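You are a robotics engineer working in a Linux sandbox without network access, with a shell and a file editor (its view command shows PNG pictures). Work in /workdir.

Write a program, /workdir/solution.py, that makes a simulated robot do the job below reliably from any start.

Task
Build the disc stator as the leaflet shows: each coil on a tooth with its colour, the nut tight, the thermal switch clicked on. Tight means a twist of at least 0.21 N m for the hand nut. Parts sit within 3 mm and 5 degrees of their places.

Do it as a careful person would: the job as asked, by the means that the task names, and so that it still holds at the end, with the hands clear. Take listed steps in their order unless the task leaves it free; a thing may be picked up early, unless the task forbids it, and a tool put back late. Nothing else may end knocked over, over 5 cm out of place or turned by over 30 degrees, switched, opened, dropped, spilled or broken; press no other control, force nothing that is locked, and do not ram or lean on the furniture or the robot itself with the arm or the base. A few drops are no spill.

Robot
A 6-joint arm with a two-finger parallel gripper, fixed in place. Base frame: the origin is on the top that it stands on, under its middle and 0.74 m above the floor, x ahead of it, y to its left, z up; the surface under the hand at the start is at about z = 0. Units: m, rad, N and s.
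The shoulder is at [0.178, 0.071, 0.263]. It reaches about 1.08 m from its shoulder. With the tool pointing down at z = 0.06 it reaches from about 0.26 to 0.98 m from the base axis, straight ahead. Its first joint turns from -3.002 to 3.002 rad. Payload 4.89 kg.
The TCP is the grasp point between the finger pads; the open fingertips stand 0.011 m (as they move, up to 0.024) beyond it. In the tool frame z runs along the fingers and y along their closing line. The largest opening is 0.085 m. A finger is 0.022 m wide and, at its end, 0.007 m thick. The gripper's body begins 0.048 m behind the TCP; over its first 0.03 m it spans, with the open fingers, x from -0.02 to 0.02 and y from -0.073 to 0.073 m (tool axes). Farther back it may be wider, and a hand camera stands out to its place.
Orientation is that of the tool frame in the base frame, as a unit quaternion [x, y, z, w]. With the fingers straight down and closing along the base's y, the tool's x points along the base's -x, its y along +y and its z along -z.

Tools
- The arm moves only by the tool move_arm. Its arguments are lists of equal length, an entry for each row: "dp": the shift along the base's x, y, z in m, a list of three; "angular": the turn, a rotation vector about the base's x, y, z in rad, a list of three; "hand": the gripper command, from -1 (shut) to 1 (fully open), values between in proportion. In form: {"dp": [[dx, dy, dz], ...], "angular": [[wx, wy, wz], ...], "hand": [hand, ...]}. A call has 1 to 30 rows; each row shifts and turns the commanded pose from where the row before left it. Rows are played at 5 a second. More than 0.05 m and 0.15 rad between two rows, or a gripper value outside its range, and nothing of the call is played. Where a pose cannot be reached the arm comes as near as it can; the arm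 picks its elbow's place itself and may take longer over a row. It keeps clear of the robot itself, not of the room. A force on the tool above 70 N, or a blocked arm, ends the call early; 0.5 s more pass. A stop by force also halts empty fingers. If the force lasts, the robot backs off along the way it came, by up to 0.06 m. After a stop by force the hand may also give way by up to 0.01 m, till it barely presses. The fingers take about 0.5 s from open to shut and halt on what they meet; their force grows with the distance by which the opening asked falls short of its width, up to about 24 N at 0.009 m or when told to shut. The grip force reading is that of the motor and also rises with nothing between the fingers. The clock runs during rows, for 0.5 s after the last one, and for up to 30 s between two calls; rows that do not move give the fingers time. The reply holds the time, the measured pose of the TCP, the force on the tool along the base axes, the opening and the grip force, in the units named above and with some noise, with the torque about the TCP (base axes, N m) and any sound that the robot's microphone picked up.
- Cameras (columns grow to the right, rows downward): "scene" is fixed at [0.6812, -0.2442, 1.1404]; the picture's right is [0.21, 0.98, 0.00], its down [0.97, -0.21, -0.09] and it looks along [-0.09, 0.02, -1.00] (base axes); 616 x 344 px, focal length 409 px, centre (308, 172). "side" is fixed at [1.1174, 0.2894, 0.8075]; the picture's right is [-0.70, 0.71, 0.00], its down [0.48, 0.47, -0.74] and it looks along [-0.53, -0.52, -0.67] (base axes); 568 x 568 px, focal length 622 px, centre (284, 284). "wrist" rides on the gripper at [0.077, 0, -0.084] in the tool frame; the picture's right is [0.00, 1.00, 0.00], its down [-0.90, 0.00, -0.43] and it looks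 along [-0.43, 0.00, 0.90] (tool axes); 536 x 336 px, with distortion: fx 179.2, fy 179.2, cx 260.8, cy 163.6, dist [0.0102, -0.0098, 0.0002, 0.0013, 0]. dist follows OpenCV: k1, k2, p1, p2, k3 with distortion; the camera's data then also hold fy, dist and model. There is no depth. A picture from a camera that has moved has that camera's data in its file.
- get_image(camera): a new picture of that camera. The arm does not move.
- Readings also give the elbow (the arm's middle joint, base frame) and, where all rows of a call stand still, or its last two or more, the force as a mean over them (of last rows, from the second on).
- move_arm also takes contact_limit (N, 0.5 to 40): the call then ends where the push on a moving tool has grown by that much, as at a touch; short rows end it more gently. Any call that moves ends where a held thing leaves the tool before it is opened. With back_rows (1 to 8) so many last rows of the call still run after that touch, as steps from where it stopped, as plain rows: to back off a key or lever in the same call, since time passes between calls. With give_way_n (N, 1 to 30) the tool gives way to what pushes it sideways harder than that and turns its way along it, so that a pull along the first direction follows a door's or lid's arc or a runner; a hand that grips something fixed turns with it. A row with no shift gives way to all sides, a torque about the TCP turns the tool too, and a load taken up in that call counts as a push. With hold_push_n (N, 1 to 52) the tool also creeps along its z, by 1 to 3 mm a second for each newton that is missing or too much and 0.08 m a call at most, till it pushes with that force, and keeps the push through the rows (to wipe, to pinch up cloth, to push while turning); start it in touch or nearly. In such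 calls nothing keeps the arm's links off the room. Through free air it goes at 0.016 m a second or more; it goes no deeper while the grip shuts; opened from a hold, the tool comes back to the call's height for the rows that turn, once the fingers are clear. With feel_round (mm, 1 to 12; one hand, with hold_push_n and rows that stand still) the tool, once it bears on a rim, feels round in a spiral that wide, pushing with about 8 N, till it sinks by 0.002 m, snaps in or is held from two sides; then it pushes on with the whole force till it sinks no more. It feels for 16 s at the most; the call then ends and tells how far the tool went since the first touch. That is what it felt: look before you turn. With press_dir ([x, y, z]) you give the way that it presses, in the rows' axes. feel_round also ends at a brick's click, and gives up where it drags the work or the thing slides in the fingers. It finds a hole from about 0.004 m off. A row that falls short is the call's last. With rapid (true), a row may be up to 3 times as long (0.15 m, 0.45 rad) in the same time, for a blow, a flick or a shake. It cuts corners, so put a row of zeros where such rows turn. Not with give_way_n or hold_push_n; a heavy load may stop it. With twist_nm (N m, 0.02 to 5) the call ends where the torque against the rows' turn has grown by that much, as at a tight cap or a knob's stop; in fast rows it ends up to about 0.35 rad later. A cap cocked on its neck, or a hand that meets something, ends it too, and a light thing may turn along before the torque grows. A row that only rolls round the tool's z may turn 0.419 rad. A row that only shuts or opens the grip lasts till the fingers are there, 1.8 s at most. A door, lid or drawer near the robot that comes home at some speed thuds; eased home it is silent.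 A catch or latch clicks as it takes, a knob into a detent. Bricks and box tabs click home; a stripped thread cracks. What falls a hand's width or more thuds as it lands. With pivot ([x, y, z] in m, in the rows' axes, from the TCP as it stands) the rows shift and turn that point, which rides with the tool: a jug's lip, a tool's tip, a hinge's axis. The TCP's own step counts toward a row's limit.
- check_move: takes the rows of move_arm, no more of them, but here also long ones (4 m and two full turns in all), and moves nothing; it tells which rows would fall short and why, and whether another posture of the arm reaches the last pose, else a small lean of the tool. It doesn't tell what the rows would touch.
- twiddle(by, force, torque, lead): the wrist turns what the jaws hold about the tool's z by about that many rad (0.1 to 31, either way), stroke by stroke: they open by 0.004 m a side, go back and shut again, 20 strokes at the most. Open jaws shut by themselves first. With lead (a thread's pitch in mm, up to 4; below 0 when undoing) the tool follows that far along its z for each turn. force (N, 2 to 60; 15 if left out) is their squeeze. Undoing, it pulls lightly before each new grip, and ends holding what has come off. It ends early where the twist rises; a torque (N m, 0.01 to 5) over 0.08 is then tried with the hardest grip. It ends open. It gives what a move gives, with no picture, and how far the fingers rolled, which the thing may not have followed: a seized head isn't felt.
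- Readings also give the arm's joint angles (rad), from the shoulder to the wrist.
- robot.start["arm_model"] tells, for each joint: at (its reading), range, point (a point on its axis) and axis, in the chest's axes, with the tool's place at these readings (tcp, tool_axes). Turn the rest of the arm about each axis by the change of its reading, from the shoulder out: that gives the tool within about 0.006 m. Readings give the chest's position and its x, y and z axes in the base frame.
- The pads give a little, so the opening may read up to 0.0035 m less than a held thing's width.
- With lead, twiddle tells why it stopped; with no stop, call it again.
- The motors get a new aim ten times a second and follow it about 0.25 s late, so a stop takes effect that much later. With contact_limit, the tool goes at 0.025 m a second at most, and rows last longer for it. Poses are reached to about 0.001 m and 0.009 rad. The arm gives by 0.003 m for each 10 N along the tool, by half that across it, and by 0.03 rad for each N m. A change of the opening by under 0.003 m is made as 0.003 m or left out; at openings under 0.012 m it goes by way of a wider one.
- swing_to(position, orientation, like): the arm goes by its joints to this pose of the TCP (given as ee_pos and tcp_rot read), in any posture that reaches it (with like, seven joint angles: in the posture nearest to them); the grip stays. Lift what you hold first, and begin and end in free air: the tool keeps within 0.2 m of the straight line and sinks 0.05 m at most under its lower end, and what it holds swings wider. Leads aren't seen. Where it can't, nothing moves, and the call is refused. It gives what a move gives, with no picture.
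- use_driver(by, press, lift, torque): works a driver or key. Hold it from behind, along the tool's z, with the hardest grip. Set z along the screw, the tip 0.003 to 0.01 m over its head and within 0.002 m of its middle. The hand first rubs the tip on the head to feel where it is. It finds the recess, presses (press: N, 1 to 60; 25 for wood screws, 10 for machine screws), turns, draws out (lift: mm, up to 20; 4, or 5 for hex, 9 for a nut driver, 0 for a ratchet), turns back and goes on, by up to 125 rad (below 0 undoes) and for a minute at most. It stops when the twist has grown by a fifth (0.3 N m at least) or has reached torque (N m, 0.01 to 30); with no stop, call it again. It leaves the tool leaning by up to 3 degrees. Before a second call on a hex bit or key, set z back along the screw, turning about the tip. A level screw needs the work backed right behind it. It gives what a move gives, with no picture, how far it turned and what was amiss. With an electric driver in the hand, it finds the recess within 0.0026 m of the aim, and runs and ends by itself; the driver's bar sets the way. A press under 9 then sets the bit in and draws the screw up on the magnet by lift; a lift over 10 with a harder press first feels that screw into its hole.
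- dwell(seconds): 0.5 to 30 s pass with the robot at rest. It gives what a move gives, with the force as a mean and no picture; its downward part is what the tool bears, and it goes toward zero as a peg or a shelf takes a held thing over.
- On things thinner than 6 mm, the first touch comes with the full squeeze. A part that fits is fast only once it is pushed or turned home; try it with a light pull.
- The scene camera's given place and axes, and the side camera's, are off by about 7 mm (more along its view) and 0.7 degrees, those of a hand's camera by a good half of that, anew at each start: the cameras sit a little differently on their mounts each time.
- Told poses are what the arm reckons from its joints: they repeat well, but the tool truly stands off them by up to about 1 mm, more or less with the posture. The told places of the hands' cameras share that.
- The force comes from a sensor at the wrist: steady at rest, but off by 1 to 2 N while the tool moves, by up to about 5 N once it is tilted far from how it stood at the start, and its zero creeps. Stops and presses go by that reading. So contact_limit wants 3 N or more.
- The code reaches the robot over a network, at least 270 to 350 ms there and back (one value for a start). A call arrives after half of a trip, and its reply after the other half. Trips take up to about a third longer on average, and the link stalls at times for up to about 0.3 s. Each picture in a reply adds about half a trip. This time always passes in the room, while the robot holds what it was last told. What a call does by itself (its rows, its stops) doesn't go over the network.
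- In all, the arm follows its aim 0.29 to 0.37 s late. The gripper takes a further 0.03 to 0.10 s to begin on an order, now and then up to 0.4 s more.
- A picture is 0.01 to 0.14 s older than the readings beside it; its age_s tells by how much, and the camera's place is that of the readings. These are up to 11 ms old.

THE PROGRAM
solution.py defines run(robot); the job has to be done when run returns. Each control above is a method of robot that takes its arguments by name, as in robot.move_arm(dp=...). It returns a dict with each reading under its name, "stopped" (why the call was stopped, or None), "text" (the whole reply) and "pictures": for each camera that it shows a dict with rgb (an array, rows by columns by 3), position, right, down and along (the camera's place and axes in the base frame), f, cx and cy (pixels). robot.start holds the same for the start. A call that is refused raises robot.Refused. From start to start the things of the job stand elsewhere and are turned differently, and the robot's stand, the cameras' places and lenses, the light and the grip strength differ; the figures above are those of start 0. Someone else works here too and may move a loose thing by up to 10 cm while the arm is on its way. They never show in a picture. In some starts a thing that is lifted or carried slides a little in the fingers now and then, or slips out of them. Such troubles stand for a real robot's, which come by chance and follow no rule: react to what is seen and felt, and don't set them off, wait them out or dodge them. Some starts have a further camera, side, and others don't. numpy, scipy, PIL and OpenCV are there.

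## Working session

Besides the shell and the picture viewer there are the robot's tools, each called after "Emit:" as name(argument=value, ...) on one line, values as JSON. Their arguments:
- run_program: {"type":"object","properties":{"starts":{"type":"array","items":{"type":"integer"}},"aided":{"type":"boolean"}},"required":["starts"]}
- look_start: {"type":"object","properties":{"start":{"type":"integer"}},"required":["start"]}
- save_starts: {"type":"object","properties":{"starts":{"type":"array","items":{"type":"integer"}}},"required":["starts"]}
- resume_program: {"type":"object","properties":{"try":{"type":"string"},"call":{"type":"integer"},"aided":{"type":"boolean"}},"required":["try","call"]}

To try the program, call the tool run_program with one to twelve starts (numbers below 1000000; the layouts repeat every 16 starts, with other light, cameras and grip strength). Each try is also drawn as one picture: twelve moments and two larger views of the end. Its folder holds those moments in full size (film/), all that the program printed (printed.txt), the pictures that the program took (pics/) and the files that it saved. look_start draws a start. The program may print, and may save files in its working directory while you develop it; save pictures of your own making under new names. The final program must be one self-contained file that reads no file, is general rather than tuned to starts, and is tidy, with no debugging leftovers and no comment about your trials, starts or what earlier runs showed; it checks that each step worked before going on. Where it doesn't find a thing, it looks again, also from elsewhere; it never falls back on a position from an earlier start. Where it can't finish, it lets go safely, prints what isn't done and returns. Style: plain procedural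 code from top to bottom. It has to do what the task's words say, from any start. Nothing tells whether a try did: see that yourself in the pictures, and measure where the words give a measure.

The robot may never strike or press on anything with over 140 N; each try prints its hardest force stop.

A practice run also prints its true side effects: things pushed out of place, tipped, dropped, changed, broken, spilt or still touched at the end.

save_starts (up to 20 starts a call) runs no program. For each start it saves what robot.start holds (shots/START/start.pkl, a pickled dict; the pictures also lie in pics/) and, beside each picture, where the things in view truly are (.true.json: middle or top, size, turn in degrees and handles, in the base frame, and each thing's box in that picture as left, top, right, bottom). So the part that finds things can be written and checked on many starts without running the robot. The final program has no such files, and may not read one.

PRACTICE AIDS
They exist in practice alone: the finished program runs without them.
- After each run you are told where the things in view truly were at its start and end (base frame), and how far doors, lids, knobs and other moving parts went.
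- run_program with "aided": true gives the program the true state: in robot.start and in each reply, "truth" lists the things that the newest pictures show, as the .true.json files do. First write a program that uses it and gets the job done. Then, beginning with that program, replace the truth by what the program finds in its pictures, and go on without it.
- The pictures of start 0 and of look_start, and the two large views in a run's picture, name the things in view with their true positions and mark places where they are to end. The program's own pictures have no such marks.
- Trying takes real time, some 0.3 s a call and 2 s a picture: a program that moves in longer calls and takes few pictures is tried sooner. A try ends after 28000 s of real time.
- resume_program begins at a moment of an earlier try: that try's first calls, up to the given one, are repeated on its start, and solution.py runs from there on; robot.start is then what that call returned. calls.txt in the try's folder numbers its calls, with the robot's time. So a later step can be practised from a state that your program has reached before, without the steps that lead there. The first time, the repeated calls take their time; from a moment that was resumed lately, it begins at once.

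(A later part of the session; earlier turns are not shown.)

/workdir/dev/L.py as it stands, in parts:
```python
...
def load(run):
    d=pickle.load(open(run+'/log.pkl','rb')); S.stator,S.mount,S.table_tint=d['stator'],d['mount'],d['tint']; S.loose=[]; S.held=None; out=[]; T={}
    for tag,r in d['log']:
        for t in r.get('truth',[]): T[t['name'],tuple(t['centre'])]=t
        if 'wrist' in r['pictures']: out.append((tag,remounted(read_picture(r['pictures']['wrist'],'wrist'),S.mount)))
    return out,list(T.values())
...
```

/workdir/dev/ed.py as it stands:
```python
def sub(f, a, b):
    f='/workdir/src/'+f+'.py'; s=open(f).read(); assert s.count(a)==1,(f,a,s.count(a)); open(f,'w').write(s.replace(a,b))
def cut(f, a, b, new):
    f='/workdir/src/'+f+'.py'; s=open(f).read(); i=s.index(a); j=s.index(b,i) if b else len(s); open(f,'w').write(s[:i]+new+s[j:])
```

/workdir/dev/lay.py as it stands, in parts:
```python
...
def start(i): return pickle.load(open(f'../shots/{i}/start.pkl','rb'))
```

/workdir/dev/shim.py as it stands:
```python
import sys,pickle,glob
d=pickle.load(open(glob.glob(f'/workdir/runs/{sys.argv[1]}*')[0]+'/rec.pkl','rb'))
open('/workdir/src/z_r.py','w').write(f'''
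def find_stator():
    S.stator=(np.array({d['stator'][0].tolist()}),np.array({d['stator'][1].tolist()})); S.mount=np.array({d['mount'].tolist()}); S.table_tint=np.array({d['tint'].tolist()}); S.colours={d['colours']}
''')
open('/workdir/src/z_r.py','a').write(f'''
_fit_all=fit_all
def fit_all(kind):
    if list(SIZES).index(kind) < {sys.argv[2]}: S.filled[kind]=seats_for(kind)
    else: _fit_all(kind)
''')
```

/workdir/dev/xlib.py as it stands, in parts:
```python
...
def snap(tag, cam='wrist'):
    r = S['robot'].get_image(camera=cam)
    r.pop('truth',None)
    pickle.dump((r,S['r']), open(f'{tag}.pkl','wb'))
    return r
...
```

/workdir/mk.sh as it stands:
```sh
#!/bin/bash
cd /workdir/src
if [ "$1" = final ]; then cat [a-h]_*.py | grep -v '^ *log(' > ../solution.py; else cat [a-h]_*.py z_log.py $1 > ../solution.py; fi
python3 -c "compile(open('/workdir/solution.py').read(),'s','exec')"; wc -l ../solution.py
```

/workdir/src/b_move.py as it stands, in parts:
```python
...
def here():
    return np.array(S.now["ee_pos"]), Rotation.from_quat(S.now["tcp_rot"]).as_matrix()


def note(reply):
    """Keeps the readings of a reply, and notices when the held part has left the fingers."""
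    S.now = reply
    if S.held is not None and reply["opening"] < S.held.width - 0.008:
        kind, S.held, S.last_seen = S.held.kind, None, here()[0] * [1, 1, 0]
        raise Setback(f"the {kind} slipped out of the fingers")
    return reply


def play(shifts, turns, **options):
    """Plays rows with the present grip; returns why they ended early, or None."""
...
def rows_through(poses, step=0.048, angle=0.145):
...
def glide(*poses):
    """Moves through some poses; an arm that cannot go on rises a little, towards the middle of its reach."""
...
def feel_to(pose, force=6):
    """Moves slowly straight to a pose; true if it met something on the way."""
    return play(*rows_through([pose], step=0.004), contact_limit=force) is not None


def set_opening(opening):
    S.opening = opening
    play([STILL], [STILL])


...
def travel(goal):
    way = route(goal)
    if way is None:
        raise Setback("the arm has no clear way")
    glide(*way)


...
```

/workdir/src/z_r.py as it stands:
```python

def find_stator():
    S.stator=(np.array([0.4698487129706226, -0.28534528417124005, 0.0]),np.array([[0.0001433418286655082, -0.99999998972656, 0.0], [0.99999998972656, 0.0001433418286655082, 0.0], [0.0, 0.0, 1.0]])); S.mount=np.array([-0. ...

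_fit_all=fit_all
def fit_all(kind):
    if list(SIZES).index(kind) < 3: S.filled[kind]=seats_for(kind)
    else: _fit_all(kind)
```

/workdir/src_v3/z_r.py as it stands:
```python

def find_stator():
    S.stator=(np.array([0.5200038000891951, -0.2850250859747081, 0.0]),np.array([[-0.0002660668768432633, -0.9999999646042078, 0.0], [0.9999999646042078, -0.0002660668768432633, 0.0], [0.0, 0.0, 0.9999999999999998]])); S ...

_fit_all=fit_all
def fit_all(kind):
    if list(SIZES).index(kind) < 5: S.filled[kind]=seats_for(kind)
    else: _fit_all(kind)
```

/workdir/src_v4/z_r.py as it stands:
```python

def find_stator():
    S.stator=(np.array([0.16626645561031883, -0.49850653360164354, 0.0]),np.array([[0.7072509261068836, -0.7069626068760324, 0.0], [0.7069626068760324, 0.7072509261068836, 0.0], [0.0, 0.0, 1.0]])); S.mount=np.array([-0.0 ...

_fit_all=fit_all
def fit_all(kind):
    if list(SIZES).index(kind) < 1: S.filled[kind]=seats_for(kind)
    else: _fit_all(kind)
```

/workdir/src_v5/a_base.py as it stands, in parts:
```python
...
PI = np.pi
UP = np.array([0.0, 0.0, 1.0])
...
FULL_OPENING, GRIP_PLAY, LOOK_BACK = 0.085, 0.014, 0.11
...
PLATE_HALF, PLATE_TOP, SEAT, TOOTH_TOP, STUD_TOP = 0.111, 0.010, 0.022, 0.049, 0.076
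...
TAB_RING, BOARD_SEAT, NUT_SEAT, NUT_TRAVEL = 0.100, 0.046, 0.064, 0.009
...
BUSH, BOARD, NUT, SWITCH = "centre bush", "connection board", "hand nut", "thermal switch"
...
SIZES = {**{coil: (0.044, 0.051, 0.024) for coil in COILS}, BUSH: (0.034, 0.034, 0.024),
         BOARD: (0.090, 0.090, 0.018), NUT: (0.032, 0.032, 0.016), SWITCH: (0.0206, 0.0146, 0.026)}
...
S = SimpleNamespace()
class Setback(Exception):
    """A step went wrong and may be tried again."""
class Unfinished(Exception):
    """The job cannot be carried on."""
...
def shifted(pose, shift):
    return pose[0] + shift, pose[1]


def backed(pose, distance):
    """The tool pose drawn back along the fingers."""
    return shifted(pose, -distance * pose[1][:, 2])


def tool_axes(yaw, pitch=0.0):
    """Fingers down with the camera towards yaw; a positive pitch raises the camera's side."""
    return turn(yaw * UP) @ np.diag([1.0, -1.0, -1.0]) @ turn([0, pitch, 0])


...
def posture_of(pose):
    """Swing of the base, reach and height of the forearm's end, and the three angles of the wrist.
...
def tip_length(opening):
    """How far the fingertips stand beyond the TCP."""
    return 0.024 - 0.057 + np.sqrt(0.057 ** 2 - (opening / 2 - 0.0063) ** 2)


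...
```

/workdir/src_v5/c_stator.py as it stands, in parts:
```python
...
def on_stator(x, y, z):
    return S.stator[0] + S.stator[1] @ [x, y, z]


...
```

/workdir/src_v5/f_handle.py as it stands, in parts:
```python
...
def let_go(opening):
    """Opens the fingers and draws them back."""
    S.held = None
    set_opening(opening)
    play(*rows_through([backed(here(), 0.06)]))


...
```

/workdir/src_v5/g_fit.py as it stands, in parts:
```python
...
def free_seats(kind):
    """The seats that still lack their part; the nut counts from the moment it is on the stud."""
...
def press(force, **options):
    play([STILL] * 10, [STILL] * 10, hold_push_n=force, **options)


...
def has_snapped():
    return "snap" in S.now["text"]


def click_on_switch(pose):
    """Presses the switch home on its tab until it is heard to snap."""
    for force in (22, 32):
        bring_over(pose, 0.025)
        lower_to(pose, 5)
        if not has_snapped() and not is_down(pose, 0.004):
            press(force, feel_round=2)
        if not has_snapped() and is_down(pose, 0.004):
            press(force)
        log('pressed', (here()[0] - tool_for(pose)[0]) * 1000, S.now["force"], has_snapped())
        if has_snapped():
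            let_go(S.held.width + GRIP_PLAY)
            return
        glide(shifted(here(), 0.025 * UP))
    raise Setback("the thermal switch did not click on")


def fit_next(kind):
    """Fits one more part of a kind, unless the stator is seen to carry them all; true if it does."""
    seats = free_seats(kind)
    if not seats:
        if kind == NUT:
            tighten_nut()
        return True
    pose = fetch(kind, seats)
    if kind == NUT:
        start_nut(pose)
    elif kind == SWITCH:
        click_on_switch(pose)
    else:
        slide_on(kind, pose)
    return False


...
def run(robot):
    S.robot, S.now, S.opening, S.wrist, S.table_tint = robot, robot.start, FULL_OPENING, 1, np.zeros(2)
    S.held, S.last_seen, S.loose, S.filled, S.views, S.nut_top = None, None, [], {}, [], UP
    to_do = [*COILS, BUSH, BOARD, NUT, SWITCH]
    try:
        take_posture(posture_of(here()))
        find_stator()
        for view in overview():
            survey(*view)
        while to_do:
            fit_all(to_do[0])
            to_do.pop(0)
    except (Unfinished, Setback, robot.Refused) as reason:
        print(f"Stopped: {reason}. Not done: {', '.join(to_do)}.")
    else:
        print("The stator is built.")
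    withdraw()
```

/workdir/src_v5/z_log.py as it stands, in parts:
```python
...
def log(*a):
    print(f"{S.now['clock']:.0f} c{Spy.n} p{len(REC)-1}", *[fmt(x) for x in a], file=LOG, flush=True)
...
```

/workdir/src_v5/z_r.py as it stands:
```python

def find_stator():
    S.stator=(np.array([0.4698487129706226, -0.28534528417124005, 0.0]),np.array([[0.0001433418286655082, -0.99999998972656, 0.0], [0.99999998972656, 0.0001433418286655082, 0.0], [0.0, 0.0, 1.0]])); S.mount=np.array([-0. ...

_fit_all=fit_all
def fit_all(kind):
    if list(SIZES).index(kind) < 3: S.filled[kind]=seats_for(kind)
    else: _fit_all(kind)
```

```bash
cd /workdir; cat runs/054_start141/pics/010_wrist.json 2>/dev/null | head -c 600; ls runs/054_start141/pics | sed -n 1,16p | tr '\n' ' '; python3 - <<'E'
import glob,json,numpy as np
calls=[l.split() for l in open('/workdir/runs/054_start141/calls.txt')]
g=[c for c in calls if c[3]=='get_image']
P=sorted(glob.glob('/workdir/runs/054_start141/pics/*.json'))
P=[p for p in P if '/000_' not in p]
print(len(g),len(P))
prev=0
for c,p in list(zip(g,P))[:48]:
    j=json.load(open(p))
    seq=''.join(x[3][0] for x in calls[prev:int(c[0])-1]); prev=int(c[0])
    print(c[0],c[1],p.split('/')[-1][:-5],np.round(j['position'],3),np.round(j['along'],2),seq)
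E
```

```text
000_scene.json 000_scene.png 000_side.json 000_side.png 000_wrist.json 000_wrist.png 001_scene.json 001_scene.png 002_wrist.json 002_wrist.png 005_wrist.json 005_wrist.png 011_wrist.json 011_wrist.png 015_wrist.json 015_wrist.png 119 119
1 0.2 001_scene [ 0.437 -0.506  1.097] [-0.25 -0.01 -0.97] 
2 1.1 002_wrist [-0.019 -0.48   0.459] [ 0.43 -0.   -0.9 ] 
5 5.0 005_wrist [ 0.065 -0.537  0.34 ] [ 0.43 -0.   -0.9 ] cm
9 16.0 011_wrist [ 0.184 -0.56   0.301] [-0.39  0.18 -0.9 ] cmm
12 20.2 015_wrist [ 0.151 -0.523  0.217] [-0.32 -0.12 -0.94] cm
15 24.0 018_wrist [ 0.158 -0.462  0.234] [-0.22 -0.51 -0.83] cm
18 27.9 022_wrist [ 0.125 -0.526  0.209] [ 0.09 -0.22 -0.97] cm
21 31.6 025_wrist [ 0.139 -0.538  0.289] [ 0.14 -0.05 -0.99] cm
24 36.0 029_wrist [ 0.088 -0.549  0.224] [ 0.39  0.17 -0.9 ] cm
28 46.9 034_wrist [ 0.175 -0.237  0.316] [-0.64  0.   -0.76] cmm
31 59.2 039_wrist [-0.068 -0.427  0.348] [-0.05  0.02 -1.  ] cm
34 68.5 043_wrist [-0.049 -0.6    0.349] [ 0.39 -0.16 -0.9 ] cm
37 79.0 047_wrist [ 0.184 -0.817  0.349] [ 0.44 -0.   -0.9 ] cm
40 87.6 051_wrist [ 0.348 -0.695  0.349] [ 0.4   0.17 -0.9 ] cm
43 96.1 055_wrist [ 0.129 -0.45   0.349] [ 0.43  0.   -0.9 ] cm
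46 104.0 059_wrist [ 0.11  -0.521  0.287] [ 0.34 -0.   -0.94] cm
51 109.8 065_wrist [ 0.292 -0.617  0.229] [ 0.25  0.36 -0.9 ] ccmm
59 126.8 075_wrist [ 0.21  -0.476  0.18 ] [-0.11 -0.41 -0.9 ] mmmmmmm
65 136.0 082_wrist [ 0.159 -0.488  0.287] [-0.13 -0.31 -0.94] mmmcm
69 142.7 087_wrist [ 0.089 -0.288  0.23 ] [ 0.24 -0.13 -0.96] cmm
81 164.1 101_wrist [ 0.345 -0.498  0.272] [ 0.4   0.17 -0.9 ] mmmmcmmmmcm
84 171.8 105_wrist [ 0.344 -0.496  0.271] [ 0.4   0.16 -0.9 ] cm
88 187.4 110_wrist [ 0.46  -0.471  0.213] [-0.43  0.   -0.9 ] cmm
91 197.3 114_wrist [ 0.379 -0.426  0.214] [ 0.22 -0.37 -0.9 ] cm
94 207.1 117_wrist [ 0.38  -0.517  0.213] [ 0.21  0.37 -0.9 ] cm
98 221.3 122_wrist [ 0.175 -0.237  0.316] [-0.64 -0.   -0.77] cmm
101 232.5 126_wrist [-0.087 -0.456  0.348] [-0.04  0.04 -1.  ] cm
104 246.0 130_wrist [ 0.12  -0.634  0.35 ] [-0.43  0.   -0.9 ] cm
107 255.4 134_wrist [ 0.36  -0.816  0.349] [-0.43  0.   -0.9 ] cm
112 266.7 139_wrist [ 0.467 -0.425  0.224] [-0.34 -0.26 -0.9 ] ccmm
121 280.8 149_wrist [ 0.18  -0.52   0.287] [-0.33  0.   -0.94] mmmmmmcm
124 284.9 153_wrist [ 0.456 -0.422  0.271] [-0.31 -0.3  -0.9 ] cm
129 295.8 158_wrist [ 0.508 -0.5    0.224] [-0.42  0.1  -0.9 ] ccmm
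136 313.0 166_wrist [ 0.034 -0.523  0.176] [ 0.3  -0.31 -0.9 ] mmmmmm
144 323.3 175_wrist [ 0.119 -0.495  0.283] [ 0.24 -0.24 -0.94] mmmcmcm
148 329.0 179_wrist [ 0.137 -0.839  0.204] [ 0.5  -0.31 -0.81] cmm
162 353.0 194_wrist [ 0.364 -0.551  0.271] [ 0.4  -0.16 -0.9 ] mmmmmmcmmmmcm
167 363.4 200_wrist [ 0.368 -0.626  0.229] [ 0.34  0.26 -0.9 ] ccmm
174 380.1 208_wrist [ 0.189 -0.456  0.18 ] [-0.41 -0.12 -0.9 ] mmmmmm
181 390.6 215_wrist [ 0.177 -0.508  0.287] [-0.31 -0.12 -0.94] mmmmcm
184 393.0 218_wrist [ 0.178 -0.505  0.286] [-0.31 -0.14 -0.94] cm
188 398.4 222_wrist [ 0.143 -0.458  0.204] [-0.56  0.15 -0.81] cmm
202 421.9 238_wrist [ 0.434 -0.541  0.272] [-0.3   0.31 -0.9 ] mmmmmmcmmmmcm
208 437.8 244_wrist [ 0.25  -0.58   0.224] [ 0.19 -0.39 -0.9 ] ccmmm
216 450.5 253_wrist [ 0.153 -0.439  0.175] [ 0.19 -0.39 -0.9 ] mmmmmmm
222 459.5 259_wrist [ 0.132 -0.488  0.287] [ 0.13 -0.31 -0.94] mmmcm
227 466.4 265_wrist [ 0.32  -0.533  0.224] [ 0.37  0.23 -0.9 ] ccmm
234 478.3 272_wrist [ 0.05  -0.588  0.176] [ 0.42 -0.04 -0.9 ] mmmmmm
```

```bash
cd /workdir; sed -n 126,146p runs/054_start141/calls.txt; cat > solution.py <<'E'
def run(robot):
    print(robot.start["text"][:1200])
    for c in ("scene", "side", "wrist"):
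        try: robot.get_image(camera=c)
        except robot.Refused as e: print(e)
E
```

```text
126 290.4 s check_move
127 291.9 s move_arm
128 295.5 s move_arm
129 295.8 s get_image
130 297.5 s move_arm
131 300.3 s move_arm
132 302.2 s move_arm
133 303.6 s move_arm
134 310.7 s move_arm
135 312.6 s move_arm
136 313.0 s get_image
137 314.4 s move_arm
138 315.5 s move_arm
139 318.4 s move_arm
140 318.8 s check_move
141 320.2 s move_arm
142 320.6 s check_move
143 323.0 s move_arm
144 323.3 s get_image
145 324.1 s check_move
146 325.7 s move_arm
```

Emit:
resume_program(try="054_start141", call=141)

```text
start 141: the program ran to its end; ended at 322 s after 3 calls; force stops 1, the hardest at 102 N; side effects: none; picture: runs/056_start141/film.png
truly, at the start (base frame, m): red coil middle [0.124, -0.308, 0.012], turned 60.0 degrees; yellow coil middle [0.422, -0.719, 0.012], turned -26.0 degrees; blue coil middle [0.389, -0.85, 0.012], turned 157.0 degrees; red coil middle [0.336, -0.553, 0.012], turned 146.0 degrees; yellow coil middle [0.281, -0.648, 0.012], turned 26.0 degrees; blue coil middle [0.297, -0.388, 0.012], turned 155.0 degrees; red coil middle [0.228, -0.89, 0.012], turned -51.0 degrees; yellow coil middle [0.03, -0.422, 0.012], turned -35.0 degrees; blue coil middle [-0.114, -0.332, 0.012], turned 153.0 degrees; centre bush middle [0.263, -0.818, 0.012], turned -115.0 degrees; connection board middle [-0.111, -0.509, 0.009], turned 144.0 degrees; hand nut middle [-0.201, -0.397, 0.008], turned -165.0 degrees; thermal switch middle [0.089, -0.71, 0.008], turned -31.0 degrees; leaflet middle [-0.118, -0.738, 0.133], turned 136.0 degrees
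truly, at the end (base frame, m): red coil middle [0.088, -0.577, 0.034], turned -135.0 degrees; yellow coil middle [0.422, -0.719, 0.012], turned -26.0 degrees; blue coil middle [0.389, -0.85, 0.012], turned 157.0 degrees; red coil middle [0.19, -0.55, 0.034], turned -15.0 degrees; yellow coil middle [0.281, -0.648, 0.012], turned 26.0 degrees; blue coil middle [0.297, -0.388, 0.012], turned 155.0 degrees; red coil middle [0.228, -0.89, 0.012], turned -51.0 degrees; yellow coil middle [0.03, -0.422, 0.012], turned -35.0 degrees; blue coil middle [-0.114, -0.332, 0.012], turned 153.0 degrees; centre bush middle [0.263, -0.818, 0.012], turned -115.0 degrees; connection board middle [-0.111, -0.509, 0.009], turned 144.0 degrees; thermal switch middle [0.089, -0.71, 0.008], turned -31.0 degrees; leaflet middle [-0.118, -0.738, 0.133], turned 136.0 degrees
clock: 320.2
ee_pos: [0.0894, -0.5774, 0.0755]
tcp_rot: [0.383, 0.924, -0.003, -0.005]
force: [0.7, -1.1, 2.1]
moment: [0.09, 0.1, 0.02]
opening: 0.0
finger_force: 33.6
joint angles: [-1.751, 0.548, 0.0, 1.93, 2.482, 1.583, -0.963]
elbow: [0.0279, -0.2191, 0.626]
joints allow a turn about the tool's z of: [4.014, -2.094]
chest position: [0.0004, 0.0002, 0.2631]
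chest axes: [[1.0, 0.001, 0.0], [-0.001, 1.0, -0.0002], [0.0, 0.0002, 1.0]]
stops so far: 1, the hardest at 102 N
stopped in row 3: the force on the tool passed its limit at 102 N (the readings are from after the stop); the commanded pose is now the measured one
```

Emit:
resume_program(try="054_start141", call=139)

```text
start 141: the program ran to its end; ended at 320 s after 3 calls; force stops 0; side effects: st coil0 is still touched; picture: runs/057_start141/film.png
truly, at the start (base frame, m): red coil middle [0.124, -0.308, 0.012], turned 60.0 degrees; yellow coil middle [0.422, -0.719, 0.012], turned -26.0 degrees; blue coil middle [0.389, -0.85, 0.012], turned 157.0 degrees; red coil middle [0.336, -0.553, 0.012], turned 146.0 degrees; yellow coil middle [0.281, -0.648, 0.012], turned 26.0 degrees; blue coil middle [0.297, -0.388, 0.012], turned 155.0 degrees; red coil middle [0.228, -0.89, 0.012], turned -51.0 degrees; yellow coil middle [0.03, -0.422, 0.012], turned -35.0 degrees; blue coil middle [-0.114, -0.332, 0.012], turned 153.0 degrees; centre bush middle [0.263, -0.818, 0.012], turned -115.0 degrees; connection board middle [-0.111, -0.509, 0.009], turned 144.0 degrees; hand nut middle [-0.201, -0.397, 0.008], turned -165.0 degrees; thermal switch middle [0.089, -0.71, 0.008], turned -31.0 degrees; leaflet middle [-0.118, -0.738, 0.133], turned 136.0 degrees
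truly, at the end (base frame, m): red coil middle [0.088, -0.577, 0.034], turned -135.0 degrees; yellow coil middle [0.422, -0.719, 0.012], turned -26.0 degrees; blue coil middle [0.389, -0.85, 0.012], turned 157.0 degrees; red coil middle [0.19, -0.55, 0.034], turned -15.0 degrees; yellow coil middle [0.281, -0.648, 0.012], turned 26.0 degrees; blue coil middle [0.297, -0.388, 0.012], turned 155.0 degrees; red coil middle [0.228, -0.89, 0.012], turned -51.0 degrees; yellow coil middle [0.03, -0.422, 0.012], turned -35.0 degrees; blue coil middle [-0.114, -0.332, 0.012], turned 153.0 degrees; centre bush middle [0.263, -0.818, 0.012], turned -115.0 degrees; connection board middle [-0.111, -0.509, 0.009], turned 144.0 degrees; thermal switch middle [0.089, -0.71, 0.008], turned -31.0 degrees; leaflet middle [-0.118, -0.738, 0.133], turned 136.0 degrees
clock: 318.4
ee_pos: [0.0874, -0.5773, 0.0707]
tcp_rot: [0.383, 0.924, -0.002, -0.001]
force: [-0.1, 3.2, 7.4]
moment: [-0.38, 0.0, 0.0]
opening: 0.0268
finger_force: 43.3
joint angles: [-1.756, 0.555, 0.0, 1.936, 2.494, 1.574, -0.969]
elbow: [0.0259, -0.2211, 0.624]
joints allow a turn about the tool's z of: [4.014, -2.094]
chest position: [0.0001, -0.0001, 0.2631]
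chest axes: [[1.0, 0.0, 0.0], [0.0, 1.0, -0.0002], [0.0, 0.0002, 1.0]]
stopped in row 10: the force on the tool changed by as much as was asked; the commanded pose now lies on the row's line, as far along as the tool got
```

Emit:
resume_program(try="054_start141", call=138)

```text
start 141: the program ran to its end; ended at 317 s after 3 calls; force stops 0; side effects: st coil0 is still touched; picture: runs/058_start141/film.png
truly, at the start (base frame, m): red coil middle [0.124, -0.308, 0.012], turned 60.0 degrees; yellow coil middle [0.422, -0.719, 0.012], turned -26.0 degrees; blue coil middle [0.389, -0.85, 0.012], turned 157.0 degrees; red coil middle [0.336, -0.553, 0.012], turned 146.0 degrees; yellow coil middle [0.281, -0.648, 0.012], turned 26.0 degrees; blue coil middle [0.297, -0.388, 0.012], turned 155.0 degrees; red coil middle [0.228, -0.89, 0.012], turned -51.0 degrees; yellow coil middle [0.03, -0.422, 0.012], turned -35.0 degrees; blue coil middle [-0.114, -0.332, 0.012], turned 153.0 degrees; centre bush middle [0.263, -0.818, 0.012], turned -115.0 degrees; connection board middle [-0.111, -0.509, 0.009], turned 144.0 degrees; hand nut middle [-0.201, -0.397, 0.008], turned -165.0 degrees; thermal switch middle [0.089, -0.71, 0.008], turned -31.0 degrees; leaflet middle [-0.118, -0.738, 0.133], turned 136.0 degrees
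truly, at the end (base frame, m): red coil middle [0.088, -0.578, 0.074], turned -135.0 degrees; yellow coil middle [0.422, -0.719, 0.012], turned -26.0 degrees; blue coil middle [0.389, -0.85, 0.012], turned 157.0 degrees; red coil middle [0.19, -0.55, 0.034], turned -15.0 degrees; yellow coil middle [0.281, -0.648, 0.012], turned 26.0 degrees; blue coil middle [0.297, -0.388, 0.012], turned 155.0 degrees; red coil middle [0.228, -0.89, 0.012], turned -51.0 degrees; yellow coil middle [0.03, -0.422, 0.012], turned -35.0 degrees; blue coil middle [-0.114, -0.332, 0.012], turned 153.0 degrees; centre bush middle [0.263, -0.818, 0.012], turned -115.0 degrees; connection board middle [-0.111, -0.509, 0.009], turned 144.0 degrees; thermal switch middle [0.089, -0.71, 0.008], turned -31.0 degrees; leaflet middle [-0.118, -0.738, 0.133], turned 136.0 degrees
clock: 315.5
ee_pos: [0.0873, -0.5779, 0.0966]
tcp_rot: [0.384, 0.923, -0.004, -0.002]
force: [-0.3, -0.5, -1.3]
moment: [0.05, -0.03, 0.0]
opening: 0.0441
finger_force: 43.2
joint angles: [-1.756, 0.504, 0.0, 1.925, 2.438, 1.574, -0.967]
elbow: [0.0289, -0.2031, 0.635]
joints allow a turn about the tool's z of: [4.014, -2.094]
chest position: [0.0001, -0.0001, 0.2631]
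chest axes: [[1.0, 0.0, 0.0], [0.0, 1.0, 0.0], [0.0, 0.0, 1.0]]
```

```bash
cd /workdir; python3 - <<'E'
import glob,re,pickle
out=[]
for f in sorted(glob.glob('runs/0[345][0-9]_*/log.txt')):
    if f[5:8] not in ('037','038','044','045','050'): continue
    L=[re.match(r'\d+ c\d+ p(\d+) SETBACK the (.*) slipped',l) for l in open(f)]; L=[m for m in L if m]
    if not L: continue
    R=pickle.load(open(f[:-7]+'rec.pkl','rb'))['rec']
    for m in L:
        i=int(m[1])+1
        if i<len(R): out.append((round(R[i]['now']['opening'],3),m[2],R[i-1]['by'][0]))
import collections
print(len(out)); print(collections.Counter(out))
E
cd dev; python3 - <<'E'
from ed import *
sub('b_move','''    """Keeps the readings of a reply, and notices when the held part has left the fingers."""''','''    """Keeps the readings of a reply. Fingers that have lost their part may shut on anything, so they are freed."""''')
sub('b_move','''        raise Setback(f"the {kind} slipped out of the fingers")''','''        set_opening(reply["opening"] + GRIP_PLAY)
        play(*rows_through([shifted(here(), 0.04 * UP)]))
        raise Setback(f"the {kind} slipped out of the fingers")''')
E
grep -n -A9 '^def note(' ../src/b_move.py
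```

```text
40
Counter({(0.0, 'blue coil', 'pick'): 15, (0.0, 'thermal switch', 'pick'): 7, (0.0, 'red coil', 'pick'): 5, (0.0, 'yellow coil', 'pick'): 4, (0.0, 'hand nut', 'pick'): 4, (0.0, 'connection board', 'pick'): 2, (0.0, 'centre bush', 'pick'): 2, (0.0, 'hand nut', 'look_at'): 1})
88:def note(reply):
89-    """Keeps the readings of a reply. Fingers that have lost their part may shut on anything, so they are freed."""
90-    S.now = reply
91-    if S.held is not None and reply["opening"] < S.held.width - 0.008:
92-        kind, S.held, S.last_seen = S.held.kind, None, here()[0] * [1, 1, 0]
93-        set_opening(reply["opening"] + GRIP_PLAY)
94-        play(*rows_through([shifted(here(), 0.04 * UP)]))
95-        raise Setback(f"the {kind} slipped out of the fingers")
96-    return reply
97-
```

```bash
cd /workdir; python3 dev/shim.py 055_start141 0; cat >> src/z_r.py <<'E'
def take_posture(p):
    S.opening = 0.0; S.held = SimpleNamespace(kind='red coil', width=0.0441)
    try: note(S.robot.start)
    except Setback as e: print(e, S.now['ee_pos'], S.now['opening'], S.now['force'])
    find_stator(); print(len(free_seats('red coil')), S.now['text'][-200:])
    raise Unfinished('end of test')
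E
./mk.sh z_r.py
```

```text
1439 ../solution.py
```

Emit:
resume_program(try="054_start141", call=139)

```text
start 141: the program crashed; ended at 319 s after 0 calls; force stops 0; side effects: st coil0 is still touched; picture: runs/059_start141/film.png
truly, at the start (base frame, m): red coil middle [0.124, -0.308, 0.012], turned 60.0 degrees; yellow coil middle [0.422, -0.719, 0.012], turned -26.0 degrees; blue coil middle [0.389, -0.85, 0.012], turned 157.0 degrees; red coil middle [0.336, -0.553, 0.012], turned 146.0 degrees; yellow coil middle [0.281, -0.648, 0.012], turned 26.0 degrees; blue coil middle [0.297, -0.388, 0.012], turned 155.0 degrees; red coil middle [0.228, -0.89, 0.012], turned -51.0 degrees; yellow coil middle [0.03, -0.422, 0.012], turned -35.0 degrees; blue coil middle [-0.114, -0.332, 0.012], turned 153.0 degrees; centre bush middle [0.263, -0.818, 0.012], turned -115.0 degrees; connection board middle [-0.111, -0.509, 0.009], turned 144.0 degrees; hand nut middle [-0.201, -0.397, 0.008], turned -165.0 degrees; thermal switch middle [0.089, -0.71, 0.008], turned -31.0 degrees; leaflet middle [-0.118, -0.738, 0.133], turned 136.0 degrees
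truly, at the end (base frame, m): red coil middle [0.088, -0.577, 0.034], turned -135.0 degrees; yellow coil middle [0.422, -0.719, 0.012], turned -26.0 degrees; blue coil middle [0.389, -0.85, 0.012], turned 157.0 degrees; red coil middle [0.19, -0.55, 0.034], turned -15.0 degrees; yellow coil middle [0.281, -0.648, 0.012], turned 26.0 degrees; blue coil middle [0.297, -0.388, 0.012], turned 155.0 degrees; red coil middle [0.228, -0.89, 0.012], turned -51.0 degrees; yellow coil middle [0.03, -0.422, 0.012], turned -35.0 degrees; blue coil middle [-0.114, -0.332, 0.012], turned 153.0 degrees; centre bush middle [0.263, -0.818, 0.012], turned -115.0 degrees; connection board middle [-0.111, -0.509, 0.009], turned 144.0 degrees; thermal switch middle [0.089, -0.71, 0.008], turned -31.0 degrees; leaflet middle [-0.118, -0.738, 0.133], turned 136.0 degrees
Traceback (most recent call last):
  File "solution.py", line 1423, in run
    real_run(Spy(robot))
    ~~~~~~~~^^^^^^^^^^^^
  File "solution.py", line 1382, in run
    take_posture(posture_of(here()))
    ~~~~~~~~~~~~^^^^^^^^^^^^^^^^^^^^
  File "solution.py", line 1438, in take_posture
    find_stator(); print(len(free_seats('red coil')), S.now['text'][-200:])
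                             ~~~~~~~~~~^^^^^^^^^^^^
  File "solution.py", line 1198, in free_seats
    picture = look_at(on_stator(0.02, 0, TOOTH_TOP), 0.24, pitch=0.1)
  File "solution.py", line 471, in look_at
    if within_reach(pose):
       ~~~~~~~~~~~~^^^^^^
  File "solution.py", line 397, in within_reach
    way = route(poses[0])
  File "solution.py", line 376, in route
    opening, load, options = max(S.now["opening"], S.opening), load_balls(), []
                                                               ~~~~~~~~~~^^
  File "solution.py", line 296, in load_balls
    foot = S.held.pose[0] - depth * level @ UP
           ^^^^^^^^^^^
AttributeError: 'types.SimpleNamespace' object has no attribute 'pose'
```

```bash
cd /workdir; cat runs/059_start141/printed.txt | head -5; tail -14 solution.py | cut -c1-200; grep -n -A9 '^def note(' solution.py
```

```text
Traceback (most recent call last):

def find_stator():
    S.stator=(np.array([0.1309496810542406, -0.5344510521010641, 0.0]),np.array([[0.7074556498510781, -0.7067577403140264, 0.0], [0.7067577403140264, 0.7074556498510781, 0.0], [0.0, 0.0, 1.0]])); S.mo

_fit_all=fit_all
def fit_all(kind):
    if list(SIZES).index(kind) < 0: S.filled[kind]=seats_for(kind)
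    else: _fit_all(kind)
def take_posture(p):
    S.opening = 0.0; S.held = SimpleNamespace(kind='red coil', width=0.0441)
    try: note(S.robot.start)
    except Setback as e: print(e, S.now['ee_pos'], S.now['opening'], S.now['force'])
    find_stator(); print(len(free_seats('red coil')), S.now['text'][-200:])
    raise Unfinished('end of test')
306:def note(reply):
307-    """Keeps the readings of a reply. Fingers that have lost their part may shut on anything, so they are freed."""
308-    S.now = reply
309-    if S.held is not None and reply["opening"] < S.held.width - 0.008:
310-        kind, S.held, S.last_seen = S.held.kind, None, here()[0] * [1, 1, 0]
311-        set_opening(reply["opening"] + GRIP_PLAY)
312-        play(*rows_through([shifted(here(), 0.04 * UP)]))
313-        raise Setback(f"the {kind} slipped out of the fingers")
314-    return reply
315-
```

```bash
cd /workdir; sed -i 's|^    try: note(S.robot.start)$|    print("start opening", S.robot.start["opening"], S.robot.start["ee_pos"])\n    try: play([STILL], [STILL])|' src/z_r.py; ./mk.sh z_r.py
```

```text
1440 ../solution.py
```

Emit:
resume_program(try="054_start141", call=139)

```text
start 141: the program crashed; ended at 320 s after 1 calls; force stops 0; side effects: st coil0 is still touched; picture: runs/060_start141/film.png
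truly, at the start (base frame, m): red coil middle [0.124, -0.308, 0.012], turned 60.0 degrees; yellow coil middle [0.422, -0.719, 0.012], turned -26.0 degrees; blue coil middle [0.389, -0.85, 0.012], turned 157.0 degrees; red coil middle [0.336, -0.553, 0.012], turned 146.0 degrees; yellow coil middle [0.281, -0.648, 0.012], turned 26.0 degrees; blue coil middle [0.297, -0.388, 0.012], turned 155.0 degrees; red coil middle [0.228, -0.89, 0.012], turned -51.0 degrees; yellow coil middle [0.03, -0.422, 0.012], turned -35.0 degrees; blue coil middle [-0.114, -0.332, 0.012], turned 153.0 degrees; centre bush middle [0.263, -0.818, 0.012], turned -115.0 degrees; connection board middle [-0.111, -0.509, 0.009], turned 144.0 degrees; hand nut middle [-0.201, -0.397, 0.008], turned -165.0 degrees; thermal switch middle [0.089, -0.71, 0.008], turned -31.0 degrees; leaflet middle [-0.118, -0.738, 0.133], turned 136.0 degrees
truly, at the end (base frame, m): red coil middle [0.088, -0.577, 0.034], turned -135.0 degrees; yellow coil middle [0.422, -0.719, 0.012], turned -26.0 degrees; blue coil middle [0.389, -0.85, 0.012], turned 157.0 degrees; red coil middle [0.19, -0.55, 0.034], turned -15.0 degrees; yellow coil middle [0.281, -0.648, 0.012], turned 26.0 degrees; blue coil middle [0.297, -0.388, 0.012], turned 155.0 degrees; red coil middle [0.228, -0.89, 0.012], turned -51.0 degrees; yellow coil middle [0.03, -0.422, 0.012], turned -35.0 degrees; blue coil middle [-0.114, -0.332, 0.012], turned 153.0 degrees; centre bush middle [0.263, -0.818, 0.012], turned -115.0 degrees; connection board middle [-0.111, -0.509, 0.009], turned 144.0 degrees; thermal switch middle [0.089, -0.71, 0.008], turned -31.0 degrees; leaflet middle [-0.118, -0.738, 0.133], turned 136.0 degrees
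start opening 0.0441 [0.0874, -0.5773, 0.057]
Traceback (most recent call last):
  File "solution.py", line 1423, in run
    real_run(Spy(robot))
    ~~~~~~~~^^^^^^^^^^^^
  File "solution.py", line 1382, in run
    take_posture(posture_of(here()))
    ~~~~~~~~~~~~^^^^^^^^^^^^^^^^^^^^
  File "solution.py", line 1439, in take_posture
    find_stator(); print(len(free_seats('red coil')), S.now['text'][-200:])
                             ~~~~~~~~~~^^^^^^^^^^^^
  File "solution.py", line 1198, in free_seats
    picture = look_at(on_stator(0.02, 0, TOOTH_TOP), 0.24, pitch=0.1)
  File "solution.py", line 471, in look_at
    if within_reach(pose):
       ~~~~~~~~~~~~^^^^^^
  File "solution.py", line 397, in within_reach
    way = route(poses[0])
  File "solution.py", line 376, in route
    opening, load, options = max(S.now["opening"], S.opening), load_balls(), []
                                                               ~~~~~~~~~~^^
  File "solution.py", line 296, in load_balls
    foot = S.held.pose[0] - depth * level @ UP
           ^^^^^^^^^^^
AttributeError: 'types.SimpleNamespace' object has no attribute 'pose'
```

```bash
cd /workdir; python3 dev/shim.py 055_start141 0; cat >> src/z_r.py <<'E'
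def take_posture(p):
    find_stator()
    set_opening(0.053); glide((np.array([0.0874, -0.5773, 0.0707]), here()[1])); set_opening(0.0)
    print('on tooth', S.now['ee_pos'], S.now['opening'], S.now['force'])
    S.held = SimpleNamespace(kind='red coil', width=0.0441)
    try: note(S.now)
    except Setback as e: print(e, S.now['ee_pos'], S.now['opening'], S.now['force'])
    print(len(free_seats('red coil')), S.now['force'])
    raise Unfinished('end of test')
E
./mk.sh z_r.py
```

```text
1442 ../solution.py
```

Emit:
resume_program(try="054_start141", call=139)

```text
start 141: the program ran to its end; ended at 331 s after 9 calls; force stops 0; side effects: none; picture: runs/061_start141/film.png
truly, at the start (base frame, m): red coil middle [0.124, -0.308, 0.012], turned 60.0 degrees; yellow coil middle [0.422, -0.719, 0.012], turned -26.0 degrees; blue coil middle [0.389, -0.85, 0.012], turned 157.0 degrees; red coil middle [0.336, -0.553, 0.012], turned 146.0 degrees; yellow coil middle [0.281, -0.648, 0.012], turned 26.0 degrees; blue coil middle [0.297, -0.388, 0.012], turned 155.0 degrees; red coil middle [0.228, -0.89, 0.012], turned -51.0 degrees; yellow coil middle [0.03, -0.422, 0.012], turned -35.0 degrees; blue coil middle [-0.114, -0.332, 0.012], turned 153.0 degrees; centre bush middle [0.263, -0.818, 0.012], turned -115.0 degrees; connection board middle [-0.111, -0.509, 0.009], turned 144.0 degrees; hand nut middle [-0.201, -0.397, 0.008], turned -165.0 degrees; thermal switch middle [0.089, -0.71, 0.008], turned -31.0 degrees; leaflet middle [-0.118, -0.738, 0.133], turned 136.0 degrees
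truly, at the end (base frame, m): red coil middle [0.088, -0.577, 0.034], turned -135.0 degrees; yellow coil middle [0.422, -0.719, 0.012], turned -26.0 degrees; blue coil middle [0.389, -0.85, 0.012], turned 157.0 degrees; red coil middle [0.19, -0.55, 0.034], turned -15.0 degrees; yellow coil middle [0.281, -0.648, 0.012], turned 26.0 degrees; blue coil middle [0.297, -0.388, 0.012], turned 155.0 degrees; red coil middle [0.228, -0.89, 0.012], turned -51.0 degrees; yellow coil middle [0.03, -0.422, 0.012], turned -35.0 degrees; blue coil middle [-0.114, -0.332, 0.012], turned 153.0 degrees; centre bush middle [0.263, -0.818, 0.012], turned -115.0 degrees; connection board middle [-0.111, -0.509, 0.009], turned 144.0 degrees; thermal switch middle [0.089, -0.71, 0.008], turned -31.0 degrees; leaflet middle [-0.118, -0.738, 0.133], turned 136.0 degrees
on tooth [0.0873, -0.5774, 0.0723] 0.0239 [-0.3, 1.9, 5.4]
the red coil slipped out of the fingers [0.0875, -0.5772, 0.1104] 0.038 [-0.2, -0.1, -0.3]
1 [-0.1, -0.1, -0.1]
Stopped: end of test. Not done: red coil, yellow coil, blue coil, centre bush, connection board, hand nut, thermal switch.
```

```bash
cd /workdir; grep -h -E 'lower thermal|pressed' runs/050_*/log.txt runs/045_*/log.txt | cut -d' ' -f4- | head -24; grep -n -E 'lower thermal|pressed|grip thermal|held thermal' runs/055_start141/log.txt; tail -22 runs/055_start141/calls.txt | tr '\n' ';'
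```

```text
lower thermal switch [0.53 -0.18 8.40] (1.7 1.4 0.7)
pressed [0.3331 -0.0794 -0.1985] (-0.1 1.6 1.7) True
lower thermal switch [0.03 0.01 8.80] (-0.3 0.3 0.7)
pressed [-0.3723 0.8089 0.2025] (1 0 2.1) True
lower thermal switch [0.14 -0.19 7.90] (1.3 0 -0.2)
pressed [-0.3634 -0.3935 -0.0981] (-4.2 4 23.1) True
lower thermal switch [0.48 0.24 9.00] (0.4 0.3 0.7)
pressed [-0.4153 0.642 -0.2981] (-0.4 -0.1 1.1) True
lower thermal switch [0.70 -0.28 9.20] (0.1 1.3 -0.4)
pressed [0.2972 0.3221 0.3011] (-0.6 0.9 0.4) True
lower thermal switch [-0.31 0.28 5.94] (0 0 -1)
pressed [-0.01 0.58 -2.16] (-2.1 2.7 21.2) True
lower thermal switch [0.40 -0.15 8.90] (0 -0.1 1)
pressed [-0.4961 0.45 0.1003] (0.2 -0.3 1.1) True
lower thermal switch [0.171 0.4703 -0.0017] (0.9 -0.4 -2.7)
pressed [0.171 0.4703 -0.0017] (0.9 -0.4 -2.7) True
lower thermal switch [-0.18 0.15 8.50] (-0.8 -0.6 0.3)
pressed [-0.6839 -0.2506 0.1992] (-0.9 0.5 2.2) True
lower thermal switch [0.36 0.55 1.31] (-0.4 0.1 0.9)
pressed [0.3622 0.2506 0.3055] (1.1 3.6 22.2) True
lower thermal switch [0.29 0.06 8.70] (-0.1 0.4 0.4)
pressed [-0.3052 -0.5402 0.2001] (0.7 0 1.7) True
lower thermal switch [0.32 -0.44 9.40] (-0.7 -0.1 1.4)
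pressed [-0.2759 0.5641 0.3002] (0.1 -1 1.9) True
175:1143 c529 p98 grip thermal switch 0.0264 [0.0003 0.0004 -0.]
183:1191 c555 p103 grip thermal switch 0.0213 [-0. 0.0006 -0.]
188:1225 c575 p106 grip thermal switch 0.0207 [-0.0005 -0.0001 0.0001]
189:1233 c578 p107 held thermal switch [-0.0586 0.1767 -0.8099] 0.9
190:1238 c581 p107 lower thermal switch [-0.0563 0.067 0.9001] (0.5 -0.2 1.3)
192:1241 c582 p107 pressed [-0.2563 -0.033 -0.3999] (-0.7 2.6 21.9) True
567 1214.3 s get_image;568 1215.1 s check_move;569 1215.5 s check_move;570 1216.6 s move_arm;571 1218.8 s move_arm;572 1219.1 s get_image;573 1220.6 s move_arm;574 1223.4 s move_arm;575 1224.7 s move_arm;576 1226.1 s move_arm;577 1232.7 s move_arm;578 1233.0 s get_image;579 1234.5 s move_arm;580 1235.6 s move_arm;581 1238.2 s move_arm;582 1241.2 s move_arm;583 1242.9 s move_arm;584 1244.3 s move_arm;585 1244.7 s check_move;586 1247.1 s move_arm;587 1247.5 s get_image;588 1248.8 s move_arm;
```

```bash
cd /workdir/dev; python3 - <<'E'
from ed import *
sub('g_fit','''        if has_snapped():
            let_go(''','''        if has_snapped():
            S.is_clicked = True
            let_go(''')
sub('g_fit','''def fit_next(kind):''','''def press_on_switch():
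    """Presses with the shut fingers on a switch that has come onto its tab without a snap."""
    top = on_stator(TAB_RING, 0, SEAT + SIZES[SWITCH][2] + tip_length(0)), tool_axes(posture_of(here())[0] + PI)
    set_opening(0.0)
    travel(backed(top, 0.03))
    feel_to(top, 5)
    press(32)
    log('pressed on', (here()[0] - top[0]) * 1000, S.now["force"], has_snapped())
    S.is_clicked = has_snapped() or here()[0][2] < top[0][2] + 0.002
    let_go(GRIP_PLAY)


def fit_next(kind):''')
sub('g_fit','''    seats = free_seats(kind)
    if not seats:
''','''    seats = free_seats(kind)
    if not seats and kind == SWITCH and not S.is_clicked:
        press_on_switch()
        return False
    if not seats:
''')
sub('g_fit','''    S.held, S.last_seen, S.loose, S.filled, S.views, S.nut_top = None, None, [], {}, [], UP
''','''    S.held, S.last_seen, S.loose, S.filled, S.views, S.nut_top, S.is_clicked = None, None, [], {}, [], UP, False
''')
E
cd ..; python3 dev/shim.py 055_start141 6; cat >> src/z_r.py <<'E'
def take_posture(p):
    print(S.now['text'][-150:]); let_go(0.035)
def overview(yaw=None): return []
E
./mk.sh z_r.py
```

```text
1452 ../solution.py
```

Emit:
resume_program(try="055_start141", call=581)

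```text
start 141: the program ran to its end; ended at 1261 s after 15 calls; force stops 0; side effects: none; picture: runs/062_start141/film.png
truly, at the start (base frame, m): red coil middle [0.124, -0.308, 0.012], turned 60.0 degrees; yellow coil middle [0.422, -0.719, 0.012], turned -26.0 degrees; blue coil middle [0.389, -0.85, 0.012], turned 157.0 degrees; red coil middle [0.336, -0.553, 0.012], turned 146.0 degrees; yellow coil middle [0.281, -0.648, 0.012], turned 26.0 degrees; blue coil middle [0.297, -0.388, 0.012], turned 155.0 degrees; red coil middle [0.228, -0.89, 0.012], turned -51.0 degrees; yellow coil middle [0.03, -0.422, 0.012], turned -35.0 degrees; blue coil middle [-0.114, -0.332, 0.012], turned 153.0 degrees; centre bush middle [0.263, -0.818, 0.012], turned -115.0 degrees; connection board middle [-0.111, -0.509, 0.009], turned 144.0 degrees; hand nut middle [-0.201, -0.397, 0.008], turned -165.0 degrees; thermal switch middle [0.089, -0.71, 0.008], turned -31.0 degrees; leaflet middle [-0.118, -0.738, 0.133], turned 136.0 degrees
truly, at the end (base frame, m): red coil middle [0.088, -0.576, 0.034], turned -135.0 degrees; yellow coil middle [0.081, -0.499, 0.034], turned 146.0 degrees; blue coil middle [0.156, -0.479, 0.034], turned 65.0 degrees; red coil middle [0.19, -0.55, 0.034], turned -15.0 degrees; yellow coil middle [0.187, -0.508, 0.034], turned 25.0 degrees; blue coil middle [0.071, -0.539, 0.034], turned -175.0 degrees; red coil middle [0.115, -0.475, 0.034], turned 105.0 degrees; yellow coil middle [0.126, -0.595, 0.034], turned -95.0 degrees; blue coil middle [0.166, -0.584, 0.034], turned -55.0 degrees; centre bush middle [0.13, -0.534, 0.034], turned 21.0 degrees; connection board middle [0.131, -0.534, 0.055], turned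 98.0 degrees; hand nut middle [0.131, -0.534, 0.072], turned 107.0 degrees; thermal switch middle [0.202, -0.463, 0.035], turned 135.0 degrees; leaflet middle [-0.118, -0.738, 0.133], turned 136.0 degrees
]
stopped in row 8: the force on the tool changed by as much as was asked; the commanded pose now lies on the row's line, as far along as the tool got
The stator is built.
```

```bash
cd /workdir; cat runs/062_start141/log.txt; rm -rf src_v6; cp -r src src_v6; ./mk.sh final; awk 'length>120{print FNR": "length}' solution.py; grep -c 'log(' solution.py; md5sum solution.py
```

```text
1244 c5 p0 seated thermal switch [0.3778 0.2519 0.] 1 True
1251 c9 p0 !! None (heard: snap) [0.2025 -0.4647 0.0725]
1254 c9 p0 pressed on [0.8048 -0.9247 0.8492] (-0.1 8.4 30.9) True
1259 c14 p1 seated thermal switch [-0.0691 0.2974 0.] 1 True
1389 ../solution.py
1
39fc2411be3f547a92bdde7b92b86b1b  solution.py
```

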